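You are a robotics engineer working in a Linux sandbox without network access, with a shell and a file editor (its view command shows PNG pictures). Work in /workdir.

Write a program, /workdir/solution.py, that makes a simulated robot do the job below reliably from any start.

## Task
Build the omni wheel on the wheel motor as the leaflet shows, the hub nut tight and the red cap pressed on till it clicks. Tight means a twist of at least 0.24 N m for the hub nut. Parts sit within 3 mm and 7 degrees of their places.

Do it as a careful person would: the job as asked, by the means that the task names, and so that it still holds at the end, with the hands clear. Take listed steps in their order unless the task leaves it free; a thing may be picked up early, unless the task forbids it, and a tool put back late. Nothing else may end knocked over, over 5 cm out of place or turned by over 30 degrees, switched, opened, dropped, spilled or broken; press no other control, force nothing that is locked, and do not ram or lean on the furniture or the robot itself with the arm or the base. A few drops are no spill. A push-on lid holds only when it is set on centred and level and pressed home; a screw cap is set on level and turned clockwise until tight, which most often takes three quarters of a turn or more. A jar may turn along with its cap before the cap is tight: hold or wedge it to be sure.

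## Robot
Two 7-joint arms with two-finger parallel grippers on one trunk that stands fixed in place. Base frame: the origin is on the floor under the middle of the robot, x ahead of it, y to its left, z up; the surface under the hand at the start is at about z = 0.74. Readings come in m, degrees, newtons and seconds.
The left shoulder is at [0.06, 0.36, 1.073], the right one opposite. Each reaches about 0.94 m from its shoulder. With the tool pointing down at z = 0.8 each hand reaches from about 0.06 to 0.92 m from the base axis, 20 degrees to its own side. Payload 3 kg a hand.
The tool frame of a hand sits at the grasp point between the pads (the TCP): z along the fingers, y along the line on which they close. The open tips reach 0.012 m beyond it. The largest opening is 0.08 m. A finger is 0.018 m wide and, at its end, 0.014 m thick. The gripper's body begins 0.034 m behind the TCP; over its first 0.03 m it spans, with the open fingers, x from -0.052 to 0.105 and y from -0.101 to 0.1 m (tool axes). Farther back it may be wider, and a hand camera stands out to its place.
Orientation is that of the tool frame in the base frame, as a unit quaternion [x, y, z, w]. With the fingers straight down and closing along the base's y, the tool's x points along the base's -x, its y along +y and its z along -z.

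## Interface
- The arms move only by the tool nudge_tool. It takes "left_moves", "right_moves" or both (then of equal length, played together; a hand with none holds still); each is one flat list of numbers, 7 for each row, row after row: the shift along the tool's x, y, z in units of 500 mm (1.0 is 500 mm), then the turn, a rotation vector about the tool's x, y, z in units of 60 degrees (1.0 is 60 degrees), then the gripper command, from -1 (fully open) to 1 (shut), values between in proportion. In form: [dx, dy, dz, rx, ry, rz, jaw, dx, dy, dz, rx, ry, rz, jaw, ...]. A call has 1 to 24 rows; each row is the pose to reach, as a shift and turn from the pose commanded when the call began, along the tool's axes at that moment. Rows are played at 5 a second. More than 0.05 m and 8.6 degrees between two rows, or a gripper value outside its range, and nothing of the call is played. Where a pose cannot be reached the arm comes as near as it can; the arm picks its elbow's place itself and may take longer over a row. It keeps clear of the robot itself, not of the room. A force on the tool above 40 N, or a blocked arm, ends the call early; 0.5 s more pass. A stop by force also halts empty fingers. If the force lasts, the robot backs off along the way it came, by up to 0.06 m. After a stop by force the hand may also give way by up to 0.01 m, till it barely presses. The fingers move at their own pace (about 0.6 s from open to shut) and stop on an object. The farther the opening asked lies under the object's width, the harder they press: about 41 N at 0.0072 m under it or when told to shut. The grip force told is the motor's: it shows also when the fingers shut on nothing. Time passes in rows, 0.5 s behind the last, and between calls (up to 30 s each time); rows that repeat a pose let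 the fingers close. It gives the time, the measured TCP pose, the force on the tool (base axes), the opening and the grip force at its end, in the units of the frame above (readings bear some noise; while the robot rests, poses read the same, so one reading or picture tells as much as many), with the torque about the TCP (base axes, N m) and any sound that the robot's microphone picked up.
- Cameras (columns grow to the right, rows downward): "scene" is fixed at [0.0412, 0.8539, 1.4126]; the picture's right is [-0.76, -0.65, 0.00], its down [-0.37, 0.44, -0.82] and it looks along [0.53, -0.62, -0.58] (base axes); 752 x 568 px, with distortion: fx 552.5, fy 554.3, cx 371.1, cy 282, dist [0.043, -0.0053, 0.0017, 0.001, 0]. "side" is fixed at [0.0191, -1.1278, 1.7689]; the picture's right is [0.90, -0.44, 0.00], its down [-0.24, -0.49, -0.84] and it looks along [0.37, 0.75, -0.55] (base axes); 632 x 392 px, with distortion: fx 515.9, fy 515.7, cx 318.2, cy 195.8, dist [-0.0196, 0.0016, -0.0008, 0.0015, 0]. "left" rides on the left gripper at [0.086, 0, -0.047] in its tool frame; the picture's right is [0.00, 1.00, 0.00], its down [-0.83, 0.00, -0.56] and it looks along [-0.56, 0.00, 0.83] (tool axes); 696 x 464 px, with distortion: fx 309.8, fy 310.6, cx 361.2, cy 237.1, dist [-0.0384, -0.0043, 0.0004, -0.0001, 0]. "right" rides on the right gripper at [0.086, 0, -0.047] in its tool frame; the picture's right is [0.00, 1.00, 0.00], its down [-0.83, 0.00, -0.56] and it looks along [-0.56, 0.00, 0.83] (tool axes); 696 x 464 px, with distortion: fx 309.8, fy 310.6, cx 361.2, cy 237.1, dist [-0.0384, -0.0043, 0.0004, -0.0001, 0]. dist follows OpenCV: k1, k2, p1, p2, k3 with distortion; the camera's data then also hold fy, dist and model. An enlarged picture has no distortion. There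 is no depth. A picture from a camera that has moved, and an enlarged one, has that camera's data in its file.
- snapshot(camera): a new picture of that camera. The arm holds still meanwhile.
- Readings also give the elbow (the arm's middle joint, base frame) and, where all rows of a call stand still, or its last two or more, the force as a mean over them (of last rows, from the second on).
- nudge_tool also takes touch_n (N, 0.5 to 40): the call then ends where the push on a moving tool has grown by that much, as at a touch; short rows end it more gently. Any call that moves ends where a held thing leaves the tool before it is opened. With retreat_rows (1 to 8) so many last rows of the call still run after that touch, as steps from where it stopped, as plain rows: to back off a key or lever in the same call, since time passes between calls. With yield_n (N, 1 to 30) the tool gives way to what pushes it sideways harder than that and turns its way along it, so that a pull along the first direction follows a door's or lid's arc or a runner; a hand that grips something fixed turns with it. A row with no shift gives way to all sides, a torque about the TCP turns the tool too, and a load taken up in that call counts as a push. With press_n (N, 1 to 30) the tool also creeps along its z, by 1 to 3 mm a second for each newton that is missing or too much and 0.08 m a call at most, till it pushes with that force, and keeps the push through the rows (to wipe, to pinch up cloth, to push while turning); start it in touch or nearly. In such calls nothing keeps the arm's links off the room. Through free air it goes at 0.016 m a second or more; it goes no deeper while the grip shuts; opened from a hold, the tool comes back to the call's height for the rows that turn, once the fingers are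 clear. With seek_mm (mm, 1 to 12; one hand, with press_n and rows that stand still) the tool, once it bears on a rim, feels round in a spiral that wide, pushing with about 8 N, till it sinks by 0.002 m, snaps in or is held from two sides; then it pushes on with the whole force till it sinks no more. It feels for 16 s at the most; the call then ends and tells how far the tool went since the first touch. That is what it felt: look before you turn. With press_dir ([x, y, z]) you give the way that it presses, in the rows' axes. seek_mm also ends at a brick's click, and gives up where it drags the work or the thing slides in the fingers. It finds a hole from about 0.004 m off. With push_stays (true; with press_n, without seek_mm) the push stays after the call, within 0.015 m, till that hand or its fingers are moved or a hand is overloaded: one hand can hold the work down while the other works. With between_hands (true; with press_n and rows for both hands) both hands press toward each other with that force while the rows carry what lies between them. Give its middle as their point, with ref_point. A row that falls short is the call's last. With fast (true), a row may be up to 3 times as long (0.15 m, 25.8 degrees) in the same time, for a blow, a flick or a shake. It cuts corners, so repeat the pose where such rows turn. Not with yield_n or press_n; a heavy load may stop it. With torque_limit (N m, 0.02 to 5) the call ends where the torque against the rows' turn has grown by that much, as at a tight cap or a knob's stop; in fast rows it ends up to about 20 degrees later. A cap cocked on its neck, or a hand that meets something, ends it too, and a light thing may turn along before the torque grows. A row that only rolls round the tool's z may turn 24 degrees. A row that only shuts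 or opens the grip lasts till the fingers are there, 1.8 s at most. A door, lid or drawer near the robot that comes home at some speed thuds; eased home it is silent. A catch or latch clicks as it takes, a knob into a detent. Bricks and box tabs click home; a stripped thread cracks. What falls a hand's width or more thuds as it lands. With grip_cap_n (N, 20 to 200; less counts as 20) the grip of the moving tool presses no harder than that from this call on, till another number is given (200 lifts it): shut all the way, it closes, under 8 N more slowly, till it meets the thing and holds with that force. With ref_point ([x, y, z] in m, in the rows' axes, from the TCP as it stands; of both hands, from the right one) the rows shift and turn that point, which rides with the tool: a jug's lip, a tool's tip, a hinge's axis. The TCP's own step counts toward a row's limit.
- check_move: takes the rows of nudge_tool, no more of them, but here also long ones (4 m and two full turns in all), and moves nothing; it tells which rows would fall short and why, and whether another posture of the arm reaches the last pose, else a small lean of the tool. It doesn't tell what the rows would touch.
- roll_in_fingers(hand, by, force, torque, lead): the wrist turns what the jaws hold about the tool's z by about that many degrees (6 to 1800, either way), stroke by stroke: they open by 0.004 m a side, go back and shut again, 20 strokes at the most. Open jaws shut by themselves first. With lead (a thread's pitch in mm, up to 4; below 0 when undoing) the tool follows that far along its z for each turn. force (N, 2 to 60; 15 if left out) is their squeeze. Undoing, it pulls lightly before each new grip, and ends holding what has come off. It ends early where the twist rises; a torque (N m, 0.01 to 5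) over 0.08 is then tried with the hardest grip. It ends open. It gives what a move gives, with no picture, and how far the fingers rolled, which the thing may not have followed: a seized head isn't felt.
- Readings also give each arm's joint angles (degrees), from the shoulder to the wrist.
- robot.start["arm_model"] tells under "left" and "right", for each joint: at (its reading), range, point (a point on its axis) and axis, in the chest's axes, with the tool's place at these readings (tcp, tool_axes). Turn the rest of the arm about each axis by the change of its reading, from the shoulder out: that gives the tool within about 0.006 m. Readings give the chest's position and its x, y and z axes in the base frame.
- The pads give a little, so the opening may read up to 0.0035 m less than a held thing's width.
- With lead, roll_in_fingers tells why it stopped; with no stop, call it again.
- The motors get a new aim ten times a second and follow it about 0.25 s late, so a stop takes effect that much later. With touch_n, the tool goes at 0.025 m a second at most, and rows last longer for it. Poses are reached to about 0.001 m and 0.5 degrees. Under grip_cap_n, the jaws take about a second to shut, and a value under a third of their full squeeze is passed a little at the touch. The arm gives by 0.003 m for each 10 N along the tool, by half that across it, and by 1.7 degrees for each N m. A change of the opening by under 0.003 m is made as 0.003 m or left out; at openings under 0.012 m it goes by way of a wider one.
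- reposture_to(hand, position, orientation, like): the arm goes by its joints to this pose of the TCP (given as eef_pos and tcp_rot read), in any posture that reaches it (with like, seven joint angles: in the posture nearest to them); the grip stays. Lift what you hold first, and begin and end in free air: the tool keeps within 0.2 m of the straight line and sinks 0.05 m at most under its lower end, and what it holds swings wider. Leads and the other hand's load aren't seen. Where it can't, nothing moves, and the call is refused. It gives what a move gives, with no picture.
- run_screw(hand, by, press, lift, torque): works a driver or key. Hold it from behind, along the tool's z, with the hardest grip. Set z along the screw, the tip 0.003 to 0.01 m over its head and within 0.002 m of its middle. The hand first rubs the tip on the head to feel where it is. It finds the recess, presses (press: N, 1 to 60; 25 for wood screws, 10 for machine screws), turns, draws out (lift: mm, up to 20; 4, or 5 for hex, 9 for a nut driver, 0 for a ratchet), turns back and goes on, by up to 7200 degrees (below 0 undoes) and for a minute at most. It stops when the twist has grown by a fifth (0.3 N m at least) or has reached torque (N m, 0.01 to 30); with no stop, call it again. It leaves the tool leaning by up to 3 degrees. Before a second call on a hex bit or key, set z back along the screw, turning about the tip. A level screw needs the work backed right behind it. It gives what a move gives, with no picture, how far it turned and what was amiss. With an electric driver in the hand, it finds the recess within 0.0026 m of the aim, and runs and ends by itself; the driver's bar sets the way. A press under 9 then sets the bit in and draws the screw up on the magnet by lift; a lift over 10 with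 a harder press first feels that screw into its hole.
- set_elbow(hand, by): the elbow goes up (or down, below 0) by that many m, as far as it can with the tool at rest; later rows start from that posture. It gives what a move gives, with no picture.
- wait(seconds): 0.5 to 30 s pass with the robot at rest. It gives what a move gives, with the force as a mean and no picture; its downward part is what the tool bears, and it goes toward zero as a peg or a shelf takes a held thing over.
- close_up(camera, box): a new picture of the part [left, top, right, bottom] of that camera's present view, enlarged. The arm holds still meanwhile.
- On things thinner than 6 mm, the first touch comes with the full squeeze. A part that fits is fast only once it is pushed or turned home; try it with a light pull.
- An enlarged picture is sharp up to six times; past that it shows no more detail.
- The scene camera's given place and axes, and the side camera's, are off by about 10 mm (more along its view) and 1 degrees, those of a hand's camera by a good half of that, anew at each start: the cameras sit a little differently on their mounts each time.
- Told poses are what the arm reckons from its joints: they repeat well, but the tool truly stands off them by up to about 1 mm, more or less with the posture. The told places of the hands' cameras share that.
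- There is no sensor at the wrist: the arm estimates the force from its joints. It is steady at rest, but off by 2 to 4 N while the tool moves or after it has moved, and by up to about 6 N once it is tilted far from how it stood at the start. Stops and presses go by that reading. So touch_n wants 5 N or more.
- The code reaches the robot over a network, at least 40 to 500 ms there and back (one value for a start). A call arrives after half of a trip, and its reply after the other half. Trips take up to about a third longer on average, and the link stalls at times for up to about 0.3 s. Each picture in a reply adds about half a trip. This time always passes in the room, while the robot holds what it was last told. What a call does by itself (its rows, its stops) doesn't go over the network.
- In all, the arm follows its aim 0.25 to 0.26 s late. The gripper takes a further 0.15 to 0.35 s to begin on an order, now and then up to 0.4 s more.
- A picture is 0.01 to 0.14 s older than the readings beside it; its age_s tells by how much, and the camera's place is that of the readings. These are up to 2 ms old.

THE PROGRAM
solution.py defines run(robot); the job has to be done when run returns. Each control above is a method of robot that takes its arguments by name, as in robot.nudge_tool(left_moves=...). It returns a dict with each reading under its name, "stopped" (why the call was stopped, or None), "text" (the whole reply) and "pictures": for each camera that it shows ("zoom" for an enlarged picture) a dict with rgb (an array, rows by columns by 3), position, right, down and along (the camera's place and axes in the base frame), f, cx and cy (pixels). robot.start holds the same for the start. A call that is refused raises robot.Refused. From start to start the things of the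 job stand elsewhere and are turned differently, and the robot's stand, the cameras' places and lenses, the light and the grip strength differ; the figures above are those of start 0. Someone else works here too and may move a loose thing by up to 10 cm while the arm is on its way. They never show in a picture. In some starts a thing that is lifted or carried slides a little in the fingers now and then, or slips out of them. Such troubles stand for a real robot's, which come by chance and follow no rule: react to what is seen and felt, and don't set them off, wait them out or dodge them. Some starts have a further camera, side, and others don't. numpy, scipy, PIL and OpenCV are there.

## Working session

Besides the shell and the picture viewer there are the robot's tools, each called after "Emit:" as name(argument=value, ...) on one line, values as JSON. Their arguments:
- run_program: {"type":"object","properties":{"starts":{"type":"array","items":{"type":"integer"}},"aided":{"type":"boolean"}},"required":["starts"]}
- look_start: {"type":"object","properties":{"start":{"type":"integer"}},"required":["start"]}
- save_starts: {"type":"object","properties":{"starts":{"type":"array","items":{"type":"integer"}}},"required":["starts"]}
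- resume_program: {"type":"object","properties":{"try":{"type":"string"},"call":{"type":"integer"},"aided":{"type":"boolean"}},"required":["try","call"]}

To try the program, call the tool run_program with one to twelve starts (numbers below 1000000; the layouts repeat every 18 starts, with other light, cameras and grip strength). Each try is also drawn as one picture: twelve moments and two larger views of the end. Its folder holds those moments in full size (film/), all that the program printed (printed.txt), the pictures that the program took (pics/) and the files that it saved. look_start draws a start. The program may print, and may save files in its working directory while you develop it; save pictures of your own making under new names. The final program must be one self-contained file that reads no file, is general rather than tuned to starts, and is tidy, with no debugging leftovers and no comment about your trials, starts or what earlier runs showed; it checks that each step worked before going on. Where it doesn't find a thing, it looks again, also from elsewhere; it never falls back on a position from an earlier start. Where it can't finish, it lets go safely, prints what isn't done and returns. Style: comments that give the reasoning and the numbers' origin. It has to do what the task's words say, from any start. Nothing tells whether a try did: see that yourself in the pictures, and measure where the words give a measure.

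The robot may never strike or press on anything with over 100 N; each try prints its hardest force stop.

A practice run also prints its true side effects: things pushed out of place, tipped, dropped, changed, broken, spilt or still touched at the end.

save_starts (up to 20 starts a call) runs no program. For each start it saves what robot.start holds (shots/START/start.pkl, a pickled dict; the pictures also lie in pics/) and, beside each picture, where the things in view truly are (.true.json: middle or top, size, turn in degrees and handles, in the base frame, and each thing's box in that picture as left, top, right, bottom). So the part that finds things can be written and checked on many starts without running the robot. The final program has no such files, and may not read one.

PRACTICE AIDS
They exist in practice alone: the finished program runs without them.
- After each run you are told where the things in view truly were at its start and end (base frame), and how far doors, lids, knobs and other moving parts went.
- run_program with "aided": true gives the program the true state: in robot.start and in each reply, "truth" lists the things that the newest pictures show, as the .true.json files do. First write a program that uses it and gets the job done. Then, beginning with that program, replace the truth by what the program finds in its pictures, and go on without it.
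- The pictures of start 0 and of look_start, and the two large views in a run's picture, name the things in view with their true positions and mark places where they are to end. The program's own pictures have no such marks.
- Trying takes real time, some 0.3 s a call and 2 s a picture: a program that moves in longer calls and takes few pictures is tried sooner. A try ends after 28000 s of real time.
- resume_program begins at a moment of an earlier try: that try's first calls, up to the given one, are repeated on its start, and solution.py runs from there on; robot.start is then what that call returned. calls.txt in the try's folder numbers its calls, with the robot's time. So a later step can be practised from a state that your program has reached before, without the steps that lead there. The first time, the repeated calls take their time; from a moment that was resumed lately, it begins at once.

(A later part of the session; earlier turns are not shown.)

View /workdir/dev/s.png

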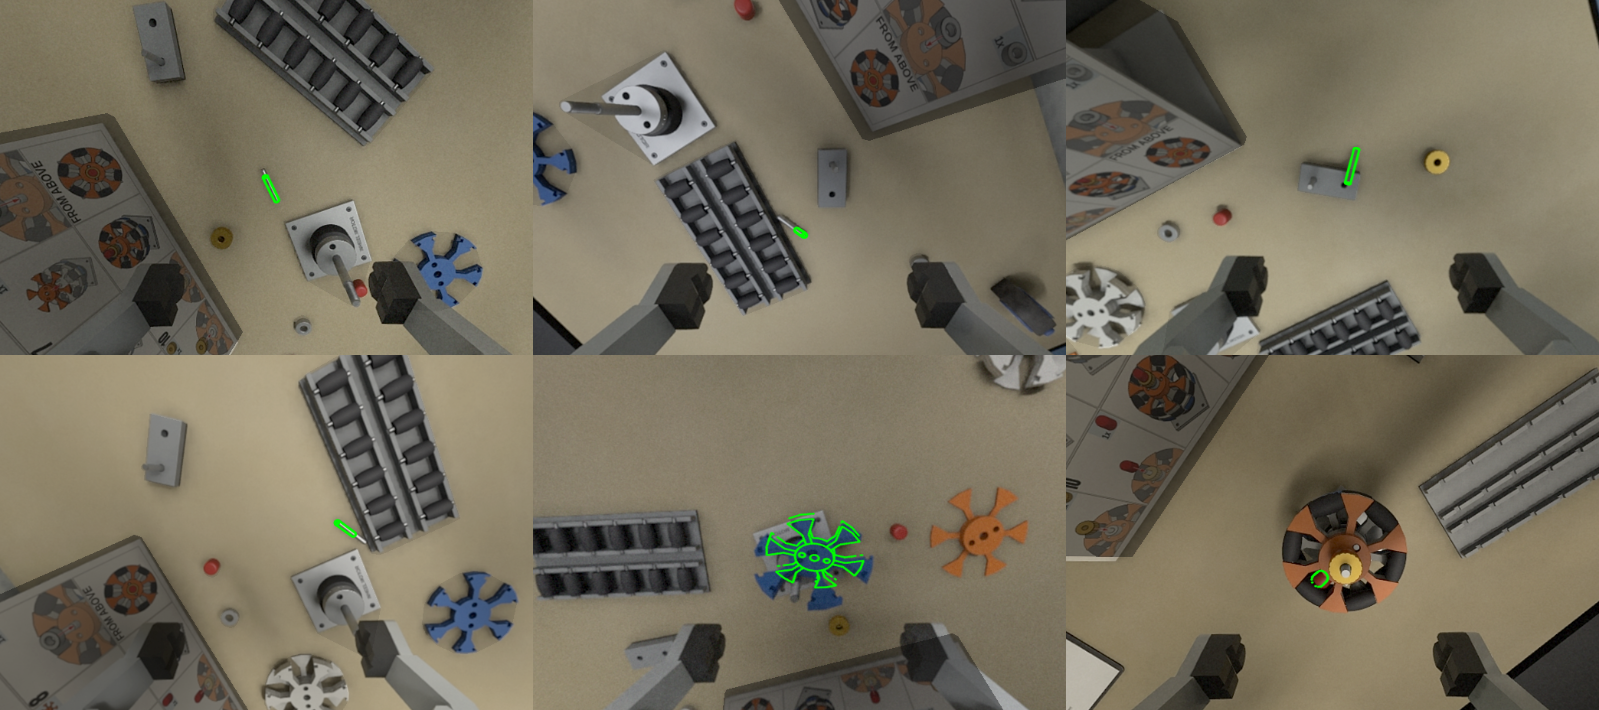

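```bash
cd /workdir; ls; wc -l src/*.py; ls dev; cat dev/mk.sh; ls -d tries/* 2>/dev/null | tail -5
```

```text
dev
pics
runs
shots
solution.py
src
start0
   86 src/a_base.py
  132 src/b_shape.py
  164 src/c_parts.py
  217 src/d_fit.py
  160 src/e_find.py
  262 src/f_arm.py
  384 src/g_bench.py
  161 src/h_plan.py
  409 src/i_build.py
 1975 total
_res.py
ba0.py
ba1.py
cal.py
cal2.py
cal_T.pkl
common.py
drop.py
ed.py
feas.py
geo1.py
geo2.py
geo3.py
geo4.py
lib0.py
m1.py
main_cal.py
meas0.py
mk.sh
mkres.py
off.py
rec.py
s.png
seen.py
sheet.py
sheet_left0.png
sheet_left1.png
sheet_right0.png
sheet_right1.png
sheet_scene0.png
sheet_scene1.png
snap.py
stat.py
t.py
tr.sh
why.py
cd /workdir && cat src/*.py $@ dev/rec.py > solution.py && python3 -c "exec(open('solution.py').read())" && wc -l solution.py
```

```bash
cd /workdir; cat src/a_base.py src/b_shape.py src/c_parts.py
```

```text
import re
from contextlib import suppress
from copy import copy
from dataclasses import dataclass
from functools import cached_property
from itertools import chain

import cv2
import numpy as np
from numpy.linalg import inv
from scipy.spatial.transform import Rotation

MM = 0.001
UP = np.array([0.0, 0.0, 1.0])


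# --------------------------------------------------------------------------
# Poses: 4 x 4 matrices, lengths in metres, angles in degrees
# --------------------------------------------------------------------------

def pose(axes=None, at=(0, 0, 0)):
    T = np.eye(4)
    if axes is not None:
        T[:3, :3] = axes
    T[:3, 3] = at
    return T


def shift(x=0.0, y=0.0, z=0.0):
    return pose(at=(x, y, z))


def turn(axis, degrees):
    c, s = np.cos(np.radians(degrees)), np.sin(np.radians(degrees))
    i, j = {"x": (1, 2), "y": (2, 0), "z": (0, 1)}[axis]
    T = np.eye(4)
    T[i, i], T[i, j], T[j, i], T[j, j] = c, -s, s, c
    return T


def carry(T, points):
    return np.asarray(points) @ T[:3, :3].T + T[:3, 3]


def raised(T, height):
    return shift(z=height) @ T


def no_lower_than(z, T):
    return raised(T, max(z - T[2, 3], 0))


def unit(v):
    return v / np.maximum(np.linalg.norm(v, axis=-1, keepdims=True), 1e-12)


def nudged(T, step):
    """T after a shift and a turn (rotation vector, radians) about its origin, in the outer axes."""
    return pose(Rotation.from_rotvec(step[3:]).as_matrix() @ T[:3, :3], T[:3, 3] + step[:3])


def step_between(A, B):
    """The step for which nudged(A, step) is B."""
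    return np.r_[B[:3, 3] - A[:3, 3], Rotation.from_matrix(B[:3, :3] @ A[:3, :3].T).as_rotvec()]


def apart(A, B):
    """Distance and angle between two poses."""
    step = step_between(A, B)
    return np.linalg.norm(step[:3]), np.degrees(np.linalg.norm(step[3:]))


def heading(v):
    return np.degrees(np.arctan2(v[1], v[0]))


def levelled(T):
    return shift(*T[:3, 3]) @ turn("z", heading(T[:3, 0]))


def angle_between(a, b):
    return np.degrees(np.arccos(np.clip(unit(a) @ unit(b), -1, 1)))


def wrapped(degrees):
    return (degrees + 180) % 360 - 180


# --------------------------------------------------------------------------
# Shapes: the edges that a thing shows and the convex solids that hide them
# --------------------------------------------------------------------------

class Shape:
    """Built in millimetres, kept in metres. `spacing` is the gap between edge samples."""

    def __init__(self, spacing=2.0):
        self.spacing = spacing
        self.points = np.zeros((0, 3))
        self.tangents = np.zeros((0, 3))
        self.cones = []   # (frame, heights, radii, slope): their outline depends on the eye
        self.solids = []  # rows (normal, offset); inside where normal . p < offset in every row
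        self.corners = np.zeros((0, 3))  # of the solids

    def _edge(self, points, tangents, frame):
        frame = np.eye(4) if frame is None else frame
        self.points = np.r_[self.points, carry(frame, points * MM)]
        self.tangents = np.r_[self.tangents, unit(tangents) @ frame[:3, :3].T]

    def _fractions(self, length, least=2):
        n = max(least, int(length / self.spacing + 0.37))
        return (np.arange(n) + 0.5) / n

    def line(self, a, b, frame=None):
        a, b = np.array(a, float), np.array(b, float)
        t = self._fractions(np.linalg.norm(b - a))[:, None]
        self._edge(a + t * (b - a), np.tile(b - a, (len(t), 1)), frame)
        return self

    def ring(self, radius, z, x=0.0, y=0.0, frame=None):
        a = 2 * np.pi * self._fractions(2 * np.pi * radius, 16)
        self._edge(np.c_[x + radius * np.cos(a), y + radius * np.sin(a), np.full(len(a), z)],
                   np.c_[-np.sin(a), np.cos(a), np.zeros(len(a))], frame)
        return self

    def solid(self, corners, z0, z1, frame=None):
        """A prism over an anticlockwise convex polygon, without edges."""
        frame = np.eye(4) if frame is None else frame
        corners = np.array(corners, float) * MM
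        along = unit(np.roll(corners, -1, 0) - corners)
        normals = np.r_[np.c_[along[:, 1], -along[:, 0], np.zeros(len(along))], [UP, -UP]]
        offsets = np.r_[(normals[:-2, :2] * corners).sum(1), z1 * MM, -z0 * MM]
        normals = normals @ frame[:3, :3].T
        self.solids.append(np.c_[normals, offsets + normals @ frame[:3, 3]])
        for z in (z0, z1):
            self.corners = np.r_[self.corners, carry(frame, np.c_[corners, np.full(len(corners), z * MM)])]
        return self

    def outline(self, corners, heights, frame=None):
        """An open polygon's edges at each of the heights."""
        for z in heights:
            for a, b in zip(corners, corners[1:]):
                self.line((*a, z), (*b, z), frame)
        return self

    def box(self, x0, x1, y0, y1, z0, z1, edges_at=(), frame=None):
        corners = [(x0, y0), (x1, y0), (x1, y1), (x0, y1)]
        return self.solid(corners, z0, z1, frame).outline(corners + corners[:1], edges_at, frame)

    def lathe(self, profile, frame=None):
        """A round body from (radius, z) pairs with rising z."""
        a = np.arange(16) * np.pi / 8
        for (r0, z0), (r1, z1) in zip(profile, profile[1:]):
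            t = self._fractions(z1 - z0)
            self.cones.append((np.eye(4) if frame is None else frame, (z0 + t * (z1 - z0)) * MM,
                               (r0 + t * (r1 - r0)) * MM, (r1 - r0) / (z1 - z0)))
            self.solid(min(r0, r1) * np.c_[np.cos(a), np.sin(a)], z0, z1, frame)
        return self

    def add(self, other, frame, edges=True):
        if edges:
            self._edge(other.points / MM, other.tangents, frame)
            self.cones += [(frame @ own, *rest) for own, *rest in other.cones]
        for planes in other.solids:
            normals = planes[:, :3] @ frame[:3, :3].T
            self.solids.append(np.c_[normals, planes[:, 3] + normals @ frame[:3, 3]])
        self.corners = np.r_[self.corners, carry(frame, other.corners)]
        return self

    @cached_property
    def cloud(self):
        """Points all over the shape, no two in one 3 mm cell, to keep a hand clear of."""
        a = np.arange(12) * np.pi / 6
        rounds = [carry(frame, np.c_[np.outer(r, np.cos(a)).ravel(), np.outer(r, np.sin(a)).ravel(), np.repeat(z, 12)])
                  for frame, z, r, _ in self.cones]
        points = np.concatenate([self.corners, self.points, *rounds])
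        return points[np.unique(np.rint(points / (3 * MM)), axis=0, return_index=True)[1]]

    @cached_property
    def core(self):
        """Some twenty points well within the outline."""
        return (self.cloud[::len(self.cloud) // 20] + self.cloud.mean(0)) / 2

    def edges_from(self, eye):
        """Sharp edges and the outlines of round bodies, for an eye in the shape's own frame."""
        points, tangents = [self.points], [self.tangents]
        for frame, z, r, slope in self.cones:
            e = carry(inv(frame), eye)
            graze = (r[0] + slope * (e[2] - z[0])) / max(np.hypot(e[0], e[1]), 1e-9)
            if abs(graze) < 0.95:
                for a in np.arctan2(e[1], e[0]) + np.arccos(graze) * np.array([1, -1]):
                    along = frame[:3, :3] @ unit(np.array([slope * np.cos(a), slope * np.sin(a), 1]))
                    points.append(carry(frame, np.c_[r * np.cos(a), r * np.sin(a), z]))
                    tangents.append(np.tile(along, (len(z), 1)))
        return np.concatenate(points), np.concatenate(tangents)

    def hides(self, points, eye):
        """Which points lie behind a solid. Solids shrink by 0.1 mm so as not to hide their own edges."""
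        hidden = np.zeros(len(points), bool)
        passing = np.linalg.norm(np.cross(eye, unit(points - eye)), axis=1)
        if passing.min(initial=np.inf) > np.linalg.norm(self.corners, axis=1).max(initial=0):
            return hidden
        for planes in self.solids:
            out_point = points @ planes[:, :3].T - planes[:, 3] + 0.1 * MM
            out_eye = planes[:, :3] @ eye - planes[:, 3] + 0.1 * MM
            rows = np.flatnonzero(~hidden & ~((out_point > 0) & (out_eye > 0)).any(1))
            out_point = out_point[rows]
            crossing = out_point / (out_point - out_eye + 1e-15)
            enter = np.where(out_point > 0, crossing, 0).max(1)
            leave = np.where(out_eye > 0, crossing, 1).min(1)
            hidden[rows] = enter < leave
        return hidden

    def distance(self, points):
        """A lower bound of each point's distance from the solids, negative inside."""
        least = np.full(len(points), np.inf)
        for planes in self.solids:
            least = np.minimum(least, (points @ planes[:, :3].T - planes[:, 3]).max(1))
        return least


# --------------------------------------------------------------------------
# The kit and the hand. Sizes in mm, triangulated from enlarged pictures.
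# A thing's origin is the middle of its underside, z up; rollers and dowels
# have theirs in the centre, z along the axis. x runs through the dowel holes.
# --------------------------------------------------------------------------

FLANGE_TOP = 52.0
THREAD_START = 107.3
SHAFT_TOP = 138.0
DOWEL_RADIUS_ON_HUB = 19.0
DOWEL_HALF = 28.0
ROLLER_CIRCLE = 62.0    # from the shaft to a roller's axis
ROLLER_RADIUS = 11.0
PLATE_HEIGHT = {"blue plate": 12.0, "white plate": 22.0, "orange plate": 14.0}
FIRST_SPOKE = {"blue plate": 0, "white plate": 30, "orange plate": 30}  # of the top star, degrees from x
RING_HEIGHT = {"spacer": 10.0, "nut": 14.0, "cap": 19.0}
RING_WIDTH = {"spacer": 28.0, "nut": 34.0, "cap": 22.0}


def motor_shape():
    shape = Shape(2.5).box(-54.8, 54.8, -54.8, 54.8, 0, 8, edges_at=(0, 8))
    for x in (-44, 44):
        for y in (-44, 44):
            shape.ring(4, 8.6, x, y)
    shape.lathe([(31.8, 8), (31.8, 34)]).ring(31.8, 8)
    shape.lathe([(27.9, 37.8), (27.9, FLANGE_TOP)]).ring(27.9, 37.8).ring(27.9, FLANGE_TOP)
    for side in (-1, 1):
        shape.ring(4.2, FLANGE_TOP, side * DOWEL_RADIUS_ON_HUB)
    shape.lathe([(6, FLANGE_TOP), (6, THREAD_START)]).ring(6, THREAD_START)
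    return shape.lathe([(4.9, THREAD_START + 1), (4.9, SHAFT_TOP - 1)]).ring(3.8, SHAFT_TOP)


def add_star(shape, first, z0, z1, notched):
    """Six spokes: a 9 mm neck, then a head whose sides run along the 38 mm gap for a roller."""
    def by_gap(out, side):
        return tuple(carry(turn("z", 30), [out, -side, 0])[:2])

    def mirrored(corners):
        return [(x, -y) for x, y in corners]

    root, knee, corner, tip = (28.65, 4.47), by_gap(42.2, 19.2), by_gap(69.4, 19.2), (72.05, 0)
    notch = [by_gap(59.2, 19.2), by_gap(59.2, 24.9), by_gap(65, 24.9), by_gap(65, 19.2)] if notched else []
    for k in range(6):
        frame = turn("z", first + 60 * k)
        for corners, z in (([root, knee, corner, tip], z0), ([root, knee, *notch, corner, tip], z1)):
            shape.outline(corners, [z], frame).outline(mirrored(corners), [z], frame)
        shape.box(25, 50, -4.47, 4.47, z0, z1, frame=frame)
        shape.solid([*mirrored([knee, corner]), tip, corner, knee], z0, z1, frame)


def plate_shape(name):
    top = PLATE_HEIGHT[name]
    shape = Shape().lathe([(29, 0), (29, top)]).ring(29, 0).ring(29, top)
    for z in (0, top):
        shape.ring(6.4, z).ring(4.5, z, DOWEL_RADIUS_ON_HUB).ring(4.5, z, -DOWEL_RADIUS_ON_HUB)
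    if name != "orange plate":  # a thick star with notches for the rollers' pins
        add_star(shape, FIRST_SPOKE[name], top - 11.8, top - 0.1, True)
    if name != "blue plate":    # a thin star that closes the notches of the plate below
        add_star(shape, 0 if name == "white plate" else 30, 0, 4, False)
    return shape


def roller_shape():
    shape = Shape(1.2).lathe([(ROLLER_RADIUS - 2.3 * t * t, 18 * t) for t in np.linspace(-1, 1, 7)])
    shape.lathe([(2, -23.7), (2, -18)]).lathe([(2, 18), (2, 23.7)])
    return shape.ring(8.7, -18).ring(8.7, 18).ring(1.7, -23.9).ring(1.7, 23.9)


def dowel_shape():
    shape = Shape(1.2).lathe([(4, 1.2 - DOWEL_HALF), (4, DOWEL_HALF - 1.2)])
    for end in (-1, 1):
        shape.ring(4, end * (DOWEL_HALF - 1.2)).ring(2.9, end * DOWEL_HALF)
    return shape


def spacer_shape():
    return Shape(1.2).lathe([(14, 0), (14, 10)]).ring(14, 0.6).ring(14, 9.4).ring(6.4, 9.8).ring(6.4, 0.2)


def nut_shape():
    """A knurled disc on a collar."""
    shape = Shape(1.2).lathe([(9.7, 0), (9.7, 5)]).lathe([(17, 5), (17, 14)])
    return shape.ring(9.7, 0).ring(17, 5).ring(17, 14).ring(5.35, 14).ring(5.35, 0)


def cap_shape():
    shoulder = np.radians(np.arange(0, 81, 8))
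    return Shape(1.2).lathe([(11, 0), *zip(7 + 4 * np.cos(shoulder), 15 + 4 * np.sin(shoulder))]).ring(11, 0.2)


def wheel_shape():
    """The room that the finished wheel takes, in the motor's frame."""
    return Shape(3).ring(73, 52).ring(73, 68).ring(73, 88).ring(64, 94).ring(29, 100).lathe([(29, 52), (29, 100)])


def rack_shape():
    shape = Shape(4).box(-66, 66, -129.6, 129.6, 0, 4.8, edges_at=(0, 4.8))
    for x in (-56.2, -11.8, 11.8, 56.2):
        shape.box(x - 3, x + 3, -129.6, 129.6, 4.8, 20.5, edges_at=(4.8, 20.5))
    return shape


def block_shape():
    return Shape().box(-42, 42, -20, 20, 0, 19.6, edges_at=(0, 4.2, 19.6)).ring(4.8, 19.6, -22).ring(4.8, 19.6, 22)


def leaflet_shape():
    """An A3 sheet at 60 degrees, with the wedge under it; the origin is at its foot, x behind."""
    slope = shift(z=4 * MM) @ turn("y", -60)
    shape = Shape(6).outline([(300, 210), (0, 210), (0, -210), (300, -210)], [0], slope)
    shape.cloud = carry(slope, np.mgrid[0:311:10, -210:211:10, 0:1].reshape(3, -1).T * MM)
    return shape.solid([(-2, 0), (165, 0), (155, 272)], -210, 210, turn("x", 90))


SHAPES = {"motor": motor_shape(), "rack": rack_shape(), "block": block_shape(), "leaflet": leaflet_shape(),
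          "roller": roller_shape(), "dowel": dowel_shape(), "cap": cap_shape(),
          "spacer": spacer_shape(), "nut": nut_shape(), "wheel": wheel_shape(),
          **{name: plate_shape(name) for name in PLATE_HEIGHT}}
LYING = turn("y", 90)  # lays a roller along x
CONTENTS = {"rack": ("roller", [shift(x * MM, (k - 2.5) * 42 * MM, 19.3 * MM) @ LYING
                                for k in range(6) for x in (-34, 34)]),
            "block": ("dowel", [shift(x * MM, 0, (4 + DOWEL_HALF) * MM) for x in (-22, 22)])}
HOLDERS = {part: holder for holder, (part, _) in CONTENTS.items()}

# The hand camera's told pose in the tool frame.
CAMERA_MOUNT = shift(0.0858, 0, -0.0467) @ turn("y", -34.24) @ turn("z", 90)
FINGERTIP = 12.2 * MM  # beyond the TCP


def both_fingers(finger, opening):
    mirror = np.diag([1.0, -1, 1, 1])
    return Shape().add(finger, shift(y=opening / 2)).add(finger, mirror @ shift(y=opening / 2))


def finger_edges(opening):
    """The edges of the fingers that the hand's own camera sees; y counts outward from a pad's face."""
    finger = Shape(0.8).line((7.9, 1, 10.3), (7.9, 13, 10.3)).line((-7.3, 1, -6.4), (-7.3, 7, -6.4))
    for y in (9.5, 14.3):
        finger.line((9.1, y, -4.9), (9.1, y, 8.1))
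    finger.line((9.1, 15.5, -6.1), (10.8, 26.3, -24.9)).line((9.1, 8.4, -6.1), (10.8, 18, -24.9))
    return both_fingers(finger.line((-8.3, 8.3, -6.4), (-10, 18, -24.9)), opening)


def finger_solids(opening, margin=1.0):
    """The room that the fingers take, in the tool frame."""
    across = pose(np.array([[0, 0, 1], [1, 0, 0], [0, 1, 0]]))  # polygons in (y, z), drawn out along x
    finger = Shape().box(-8.8 - margin, 8.8 + margin, -margin / 2, 14.5 + margin, -6 - margin, 12.2 + margin / 2)
    finger.solid([(8 - margin, -5), (18 - margin, -25), (18 - margin, -40), (26.5 + margin, -40),
                  (26.5 + margin, -24), (15.5 + margin, -5)], -10 - margin, 10 + margin, across)
    return both_fingers(finger, opening)


def hand_body():
    """Palm, plug box, camera, its stalk and the wrist, in the tool frame."""
    side = turn("x", 90)  # polygons in (x, z), drawn out along y
    shape = Shape().solid([(-30, -100), (30, -100), (22, -50), (18, -34), (-18, -34), (-22, -50)], -104, 104, side)
    shape.box(-52, -20, -45, 45, -94, -54).box(66, 105, -18, 18, -75, -34)
    shape.solid([(22, -105), (34, -120), (95, -65), (80, -50)], -10, 10, side)
    return shape.lathe([(50, -260), (50, -100)])


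HAND_BODY = hand_body()
```

```bash
cd /workdir; cat src/d_fit.py src/e_find.py
```

```text
# --------------------------------------------------------------------------
# Fitting shapes to pictures
# --------------------------------------------------------------------------

class View:
    """An undistorted picture with its camera's pose (x right, y down, z along)."""

    def __init__(self, picture):
        self.f, self.centre = picture["f"], np.array([picture["cx"], picture["cy"]])
        self.rgb = np.ascontiguousarray(picture["rgb"])
        self.size = np.array(self.rgb.shape[1::-1])
        if picture.get("dist") is not None:
            ideal = np.array([[self.f, 0, self.centre[0]], [0, self.f, self.centre[1]], [0, 0, 1]])
            lens = ideal.copy()
            lens[1, 1] = picture.get("fy", self.f)
            maps = cv2.initUndistortRectifyMap(lens, np.array(picture["dist"], float), None, ideal,
                                               tuple(self.size.tolist()), cv2.CV_32FC1)
            self.rgb = cv2.remap(self.rgb, *maps, cv2.INTER_CUBIC, borderMode=cv2.BORDER_REPLICATE)
        axes = Rotation.from_matrix(np.c_[picture["right"], picture["down"], picture["along"]])
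        self.camera = pose(axes.as_matrix(), picture["position"])
        self.blinds = []  # (shape, pose) of what is known to stand in the way
        self.tone = None  # if set, 0..1 for each pixel: how well its colour suits what is sought
        self._slopes = None

    @property
    def eye(self):
        return self.camera[:3, 3]

    def project(self, points):
        local = (np.asarray(points) - self.eye) @ self.camera[:3, :3]
        depth = np.maximum(local[..., 2], 1e-3)
        return self.f * local[..., :2] / depth[..., None] + self.centre, depth

    def inside(self, pixels, margin=4):
        return ((pixels > margin) & (pixels < self.size - 1 - margin)).all(-1)

    def sees(self, points, blinds=()):
        seen = self.inside(self.project(points)[0])
        for shape, T in [*self.blinds, *blinds]:
            back = inv(T)
            seen[seen] = ~shape.hides(carry(back, points[seen]), carry(back, self.eye))
        return seen

    def tone_at(self, points):
        u, v = np.moveaxis(np.rint(self.project(points)[0]).clip(0, self.size - 1).astype(int), -1, 0)
        return self.tone[v, u]

    def slopes(self):
        """Gradients (x, y) of brightness and two hues, in units of the picture's own grain.

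        Dividing by the light round about makes an edge in a shadow count like one in full light."""
        if self._slopes is None:
            fine = cv2.GaussianBlur(self.rgb.astype(np.float32), (0, 0), 1.0)
            light = cv2.GaussianBlur(fine, (0, 0), 10) + 25
            mix = np.float32([[0.33, 0.34, 0.33], [0.5, 0, -0.5], [-0.25, 0.5, -0.25]])
            gx, gy = (cv2.transform(cv2.Sobel(fine, cv2.CV_32F, *d, scale=0.125) / light, mix)
                      for d in ((1, 0), (0, 1)))
            grain = 1.5 * np.median(np.abs(gx[::3, ::3]), axis=(0, 1)) + 0.0012
            self._slopes = gx / grain, gy / grain
        return self._slopes


def sample(image, pixels):
    """Bilinear look-up of a two-dimensional array of pixel positions."""
    return cv2.remap(image, np.asarray(pixels, np.float32), None, cv2.INTER_LINEAR)


def visible_edges(shape, T, view, blinds=()):
    """The shape's edge samples that the view can see: points, pixels, normals, pixels a metre."""
    points, tangents = shape.edges_from(carry(inv(T), view.eye))
    points, tangents = carry(T, points), tangents @ T[:3, :3].T
    seen = view.sees(points, [*blinds, (shape, T)])
    points, tangents = points[seen], tangents[seen]
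    pixels, depth = view.project(points)
    along = unit(view.project(points + 1e-4 * tangents)[0] - pixels)
    return points, pixels, np.c_[-along[:, 1], along[:, 0]], view.f / depth


def match_edges(view, pixels, normals, reach):
    """For each sample the offset of the best picture edge along its normal, and a weight 0..1."""
    span = int(min(2 * reach.max(), 60)) + 2
    offsets = np.arange(-span, span + 1.0)
    along = np.c_[normals[:, 1], -normals[:, 0]]
    line = pixels[:, None] + offsets[:, None] * normals[:, None]
    gx, gy = (sum(sample(g, line + side * along[:, None]) for side in (-2, 0, 2)) / 3
              for g in view.slopes())
    nx, ny = normals[:, 0, None, None], normals[:, 1, None, None]
    across = np.linalg.norm(gx * nx + gy * ny, axis=2)
    skew = np.linalg.norm(gy * nx - gx * ny, axis=2)[:, 1:-1]
    before, here, after = across[:, :-2], across[:, 1:-1], across[:, 2:]
    # An edge is a peak of 2.5 grains or more that runs the model's way within about 27 degrees.
    peak = (here >= before) & (here > after) & (here > 2.5) & (here > 2 * skew)
    merit = peak * np.sqrt(here) * np.exp(-0.5 * (offsets[1:-1] / reach[:, None]) ** 2)
    best = np.arange(len(pixels)), merit.argmax(1)
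    before, here, after = before[best], here[best], after[best]
    fine = 0.5 * (after - before) / np.maximum(2 * here - before - after, 1e-6)
    return (offsets[1:-1][best[1]] + np.clip(fine, -0.5, 0.5),
            (merit[best] > 0.1) * np.minimum(here / 8, 1))


def edge_equations(shape, T, view, blinds, reach):
    """One round of matching: points, d(offset)/d(point), offsets (px), weights, pixels a metre."""
    points, pixels, normals, scale = visible_edges(shape, T, view, blinds)
    if not len(points):
        return points, points, scale, scale, scale
    offset, weight = match_edges(view, pixels, normals, np.maximum(reach * scale, 1.2))
    lean = ((pixels - view.centre) * normals).sum(1) / view.f
    return points, (np.c_[normals, -lean] * scale[:, None]) @ view.camera[:3, :3].T, offset, weight, scale


def robust_solve(rows, offset, weight, width, so_far):
    """The step that explains the offsets, outliers beyond `width` fading out (Cauchy).

    The unknowns are scaled so that `so_far` plus the step is expected within one.
    Neighbouring samples share their errors, so each counts a quarter."""
    step = np.zeros(rows.shape[1])
    for _ in range(6):
        w = 0.25 * weight / (width ** 2 + (offset - rows @ step) ** 2)
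        step = np.linalg.solve((rows.T * w) @ rows + np.eye(len(step)), (rows.T * w) @ offset - so_far)
    return step


def leeway(shifts, turns, axes=None):
    """How far a pose may be off: mm along and degrees about the given axes."""
    spread = np.diag(np.r_[np.multiply(shifts, MM), np.radians(turns)])
    return spread if axes is None else np.kron(np.eye(2), axes[:3, :3]) @ spread


def edge_support(shape, T, views, blinds=(), within=0.35 * MM):
    """The share of the shape's visible edges that the pictures bear out."""
    hits = []
    for view in views:
        _, _, offset, weight, scale = edge_equations(shape, T, view, blinds, within)
        hits.append((weight > 0) & (np.abs(offset) < np.maximum(within * scale, 1.0)))
    hits = np.concatenate(hits)
    return hits.sum() / max(len(hits), 20)


def fit(shape, T, views, spread, blinds=(), reach=2 * MM):
    """The pose near T whose edges lie on the pictures', and its edge support."""
    total = np.zeros(6)
    for size in np.geomspace(reach, 0.3 * MM, 6):
        points, pull, offset, weight, scale = map(np.concatenate, zip(
            *(edge_equations(shape, T, view, blinds, size) for view in views)))
        if len(points) < 8:
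            return T, 0.0
        rows = np.c_[pull, np.cross(points - T[:3, 3], pull)] @ spread
        step = robust_solve(rows, offset, weight, np.maximum(0.5 * size * scale, 0.5), total)
        total += step
        T = nudged(T, spread @ step)
    return T, edge_support(shape, T, views, blinds)


def edge_maps(view, blur):
    """For eight directions, how much of an edge lies within about `blur` pixels of each pixel."""
    gx, gy = view.slopes()
    xx, xy, yy = (gx * gx).sum(2), (gx * gy).sum(2), (gy * gy).sum(2)
    strength = np.clip((np.sqrt(xx + yy) - 3) / 8, 0, 1)
    direction = np.arctan2(2 * xy, xx - yy)
    maps = []
    for k in range(8):
        agree = np.clip((np.cos(direction - k * np.pi / 4) - 0.6) / 0.3, 0, 1)
        grown = cv2.dilate(np.float32(strength * agree), np.ones((2 * int(blur / 2) + 1,) * 2, np.uint8))
        maps.append(cv2.GaussianBlur(grown, (0, 0), max(blur / 2, 0.5)))
    return np.array(maps)


def sweep(shape, guesses, shifts, grid, views, blinds=()):
    """For every guess and every shift, a merit by the edges near it. `grid`: their spacing."""
    merits = np.zeros((len(guesses), len(shifts)))
    for view in views:
        edges = edge_maps(view, 0.7 * grid * view.f / view.project(guesses[0][:3, 3])[1].clip(0.04))
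        for merit, T in zip(merits, guesses):
            points, _, normals, _ = visible_edges(shape, T, view, blinds)
            thin = slice(None, None, max(len(points) // 250 + 1, int(grid / MM / shape.spacing)))
            kind = np.rint(np.arctan2(normals[thin, 1], normals[thin, 0]) * 8 / np.pi).astype(int) % 8
            pixels = view.project(points[thin] + shifts[:, None])[0]
            u, v = np.moveaxis(np.rint(pixels).clip(0, view.size - 1).astype(int), 2, 0)
            share = (edges[kind, v, u] * view.inside(pixels)).sum(1) / (len(kind) + 10)
            if view.tone is not None:
                share *= view.tone_at(carry(T, shape.core) + shifts[:, None]).mean(1) ** 2
            merit += share
    return merits


def disc_of_shifts(radius, grid, axes=np.eye(3)[:2]):
    line = np.arange(-int(radius / grid), int(radius / grid) + 1) * grid
    flat = np.stack(np.meshgrid(line, line), -1).reshape(-1, 2)
    return flat[np.linalg.norm(flat, axis=1) <= radius + 1e-9] @ axes


def search(shape, guesses, shifts, grid, views, spread, blinds=(), keep=3):
    """Sweep, then fit the best few; the winner's pose and edge support."""
    merits, fits = sweep(shape, guesses, shifts, grid, views, blinds), []
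    while len(fits) < keep and merits.max() > 0:
        guess, best = np.unravel_index(merits.argmax(), merits.shape)
        fits.append(fit(shape, shift(*shifts[best]) @ guesses[guess], views, spread, blinds, grid))
        merits[guess, np.linalg.norm(shifts - shifts[best], axis=1) < 2.5 * grid] = 0
    return max(fits, key=lambda found: found[1], default=(guesses[0], 0.0))


def without_edges_of(things, view):
    """A copy of the view in which only those edges are left that the known things don't account for."""
    gx, gy = view.slopes()
    direction = np.arctan2(2 * (gx * gy).sum(2), (gx * gx - gy * gy).sum(2))
    known = np.zeros((8, *direction.shape), np.uint8)
    for shape, T in things:
        _, pixels, normals, scale = visible_edges(shape, T, view, things)
        for pixel, (nx, ny), per_mm in zip(pixels, normals, scale * MM):
            ends = np.rint(pixel + np.outer([-0.5, 0.5], [ny, -nx]) * shape.spacing * per_mm).astype(int).tolist()
            cv2.line(known[round(np.arctan2(ny, nx) * 8 / np.pi) % 8], *map(tuple, ends), 1, int(2 * per_mm + 3))
    left = ~np.any([known[k] & (np.cos(direction - k * np.pi / 4) > 0.65) for k in range(8)], axis=0)
    view = copy(view)
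    view._slopes = gx * left[..., None], gy * left[..., None]
    return view


# --------------------------------------------------------------------------
# Finding things on the bench by their hue
# --------------------------------------------------------------------------

# Hues are log(red / green) and log(blue / green), less the bench top's own. That takes
# out both the light and the camera's cast. The last number is how far a hue may stray.
BENCH_HUE = (0.0, 0.0, 0.09)
GREY = (-0.09, 0.24, 0.11)
HUES = {"blue plate": (-0.55, 0.76, 0.25), "orange plate": (0.58, -0.57, 0.25),
        "nut": (0.17, -0.75, 0.28), "cap": (1.0, 0.12, 0.35)}

# Per thing: the height (mm) of the face that shows most, half its length and width (one
# number: a radius), and the turn after which it looks the same.
FOOTPRINTS = {"motor": (8, (55, 55), 180), "rack": (15, (64, 130), 180), "block": (16, (42, 20), 180),
              "blue plate": (10, (72,), 180), "white plate": (14, (72,), 180), "orange plate": (5, (72,), 180),
              "spacer": (8, (14,), 0), "nut": (9, (17,), 0), "cap": (12, (11,), 0)}
BENCH_GRID = 4 * MM
BENCH_X, BENCH_Y = np.arange(0.16, 1.1, BENCH_GRID), np.arange(-0.8, 0.9, BENCH_GRID)  # within the arms' reach


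def hue_picture(view):
    log = np.log(cv2.GaussianBlur(view.rgb.astype(np.float32), (0, 0), 1.0) + 6)
    return log[..., ::2] - log[..., 1:2]


def bench_points(z):
    return np.stack(np.meshgrid(BENCH_X, BENCH_Y, [z], indexing="ij"), -1)[:, :, 0]


def bench_hue(view, bench_z):
    """The hue that most of the bench's middle has in this camera."""
    points = bench_points(bench_z)[::3, ::3].reshape(-1, 3)
    points = points[(np.abs(points[:, 0] - 0.6) < 0.2) & (np.abs(points[:, 1] - 0.1) < 0.5)]
    return np.median(sample(hue_picture(view), view.project(points[view.sees(points)])[0][None])[0], axis=0)


def likeness(hues, model):
    """0..1, near 1 within the model's stray and near 0 beyond twice that."""
    return np.exp(-0.25 * (((hues - model[:2]) ** 2).sum(-1) / model[2] ** 2) ** 2).astype(np.float32)


def footprint(half, yaw, grown):
    reach = int((np.linalg.norm(half) + 20) * MM / BENCH_GRID)
    line = np.arange(-reach, reach + 1) * BENCH_GRID / MM
    flat = np.stack(np.meshgrid(line, line, indexing="ij"), -1) @ turn("z", yaw)[:2, :2]
    if len(half) == 1:
        return np.float32(np.linalg.norm(flat, axis=2) <= half[0] + grown)
    return np.float32((np.abs(flat) <= np.add(half, grown)).all(2))


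def patches(view, hues, model, z, half, most=4):
    """Where a patch of this hue and size lies at height z, with other hues round it: (merit, x, y, yaw)."""
    points = bench_points(z)
    seen = view.sees(points[::2, ::2].reshape(-1, 3)).reshape(points[::2, ::2].shape[:2])
    seen = cv2.resize(np.float32(seen), points.shape[1::-1])
    own = sample(likeness(hues, model), view.project(points)[0]) * seen
    yaws = [0] if len(half) == 1 else np.arange(0, 180, 7.5)
    merits = []
    for yaw in yaws:
        inner = footprint(half, yaw, 0)
        rim = footprint(half, yaw, 16) - footprint(half, yaw, 5)
        merits.append(cv2.filter2D(own, -1, inner / inner.sum())
                      * cv2.filter2D(0.5 + 0.5 * seen - own, -1, rim / rim.sum()) ** 2)
    merit, best_yaw = np.max(merits, axis=0), np.argmax(merits, axis=0)
    found = []
    while len(found) < most and merit.max() > 0.1:
        cell = np.unravel_index(merit.argmax(), merit.shape)
        found.append((float(merit[cell]), *points[cell][:2], yaws[best_yaw[cell]]))
        merit[np.linalg.norm(points - points[cell], axis=2) < (max(half) + 8) * MM] = 0
    return found


def candidates(name, view, hues, bench_z):
    """Rough poses of the thing standing on the bench, with their merits."""
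    height, half, _ = FOOTPRINTS[name]
    return [(merit, shift(x, y, bench_z) @ turn("z", yaw))
            for merit, x, y, yaw in patches(view, hues, HUES.get(name, GREY), bench_z + height * MM, half)]


def pin_down(name, shape, rough, view, radius, spread, blinds=()):
    """Search round a rough pose on the bench, through all turns that its footprint leaves open."""
    _, half, period = FOOTPRINTS[name]
    if len(half) == 1:
        yaws = np.arange(0, 60, 3) if period else [0]
    else:
        yaws = np.arange(-12, 13, 3) if name != "rack" else np.arange(-6, 7, 1.5)
    grid = (1.5 if max(half) < 30 else 2.5) * MM
    T, support = search(shape, [rough @ turn("z", yaw) for yaw in yaws], disc_of_shifts(radius, grid), grid,
                        [view], spread, blinds)
    if name in PLATE_HEIGHT or name == "motor":
        T, support = fit(shape, turned_to_holes(name, T, [view]), [view], spread, blinds)
    return T, support


def turned_to_holes(name, T, views):
    """A star repeats every 60 degrees and the motor's foot every 90; the two dowel holes settle it."""
    holes = Shape(1.0)
    for side in (-1, 1):
        holes.ring(4.4, PLATE_HEIGHT.get(name, FLANGE_TOP) * (T[2, 2] > 0), side * DOWEL_RADIUS_ON_HUB)
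    return max((T @ turn("z", yaw) for yaw in ((0, 90) if name == "motor" else (0, 60, 120))),
               key=lambda T: edge_support(holes, T, views, within=0.8 * MM))


# --------------------------------------------------------------------------
# Finding a part by its edges, however it has come to lie
# --------------------------------------------------------------------------

def tone_picture(kind, view, hues):
    """Black rubber has no hue to go by, but it is at most half as bright as the bench top."""
    if kind != "roller":
        return likeness(hues, np.multiply(HUES.get(kind, GREY), (1, 1, 1.3)))
    grey = cv2.GaussianBlur(view.rgb.mean(2, dtype=np.float32), (0, 0), 1)
    return np.clip((0.7 - grey / np.average(grey, weights=likeness(hues, BENCH_HUE) + 1e-6)) / 0.25, 0, 1)


def middle_of(kind):
    return UP * {**PLATE_HEIGHT, **RING_HEIGHT}.get(kind, 0) * MM / 2


def rests(kind):
    """The ways the part can lie on a level face, each with the turn after which it looks the same."""
    middle = middle_of(kind)
    radius = {"roller": ROLLER_RADIUS, "dowel": 4}.get(kind, RING_WIDTH.get(kind, 0) / 2)
    on_side = shift(z=radius * MM) @ LYING @ shift(*-middle)
    flipped = shift(*2 * middle) @ turn("x", 180)
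    if kind in PLATE_HEIGHT:
        return [(np.eye(4), 60), (flipped, 60)]
    return {"roller": [(on_side, 180)], "dowel": [(on_side, 180), (shift(z=DOWEL_HALF * MM), 0)],
            "spacer": [(np.eye(4), 0), (on_side, 180)]}.get(kind, [(np.eye(4), 0), (flipped, 0), (on_side, 360)])


def attitudes(kind, rest, period, grid, tilts):
    """The resting pose turned and tilted about the part's middle, in steps that move its rim by `grid`."""
    middle = carry(rest, middle_of(kind))
    step = np.degrees(1.3 * grid / np.linalg.norm(SHAPES[kind].corners - middle_of(kind), axis=1).max())
    ways = (0, 180) if period > 90 else range(0, 360, 45)  # one that lies on its side only tilts end up
    leans = [np.eye(4)] + [turn("z", way) @ turn("y", tilt) @ turn("z", -way) for way in ways for tilt in tilts]
    return [shift(*middle) @ turn("z", yaw) @ lean @ shift(*-middle) @ rest
            for yaw in np.arange(0, max(period, 1), step) for lean in leans]


def examine(kind, rough, views, blinds):
    """The part's best pose near the first view's ray through a rough one, and its edge support."""
    shape, middle, fits = SHAPES[kind], carry(rough, middle_of(kind)), []
    grid = (5 if kind in PLATE_HEIGHT else 2.5) * MM
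    ray = unit(middle - views[0].eye)
    depths = np.arange(-0.04, 0.041, 1.5 * grid if len(views) > 1 else 0.02)
    shifts = (disc_of_shifts(3 * grid, grid)[:, None] + depths[:, None] * ray).reshape(-1, 3)
    for rest, period in rests(kind):
        guesses = [shift(*(middle - carry(rest, middle_of(kind)))) @ T for T in attitudes(kind, rest, period, grid, (20, 40))]
        fits.append(search(shape, guesses, shifts, grid, views, leeway([5] * 3, [8] * 3), blinds))
    T, support = max(fits, key=lambda found: found[1])
    if kind in PLATE_HEIGHT:
        T = turned_to_holes(kind, T, views)
    T, support = fit(shape, T, views, leeway([3] * 3, [8] * 3), blinds, 4 * MM)
    if kind not in PLATE_HEIGHT:  # any spin about a round part's axis will do; the grips want x downward
        T = T @ turn("z", heading(-T[2, :2]))
    return T, support
```

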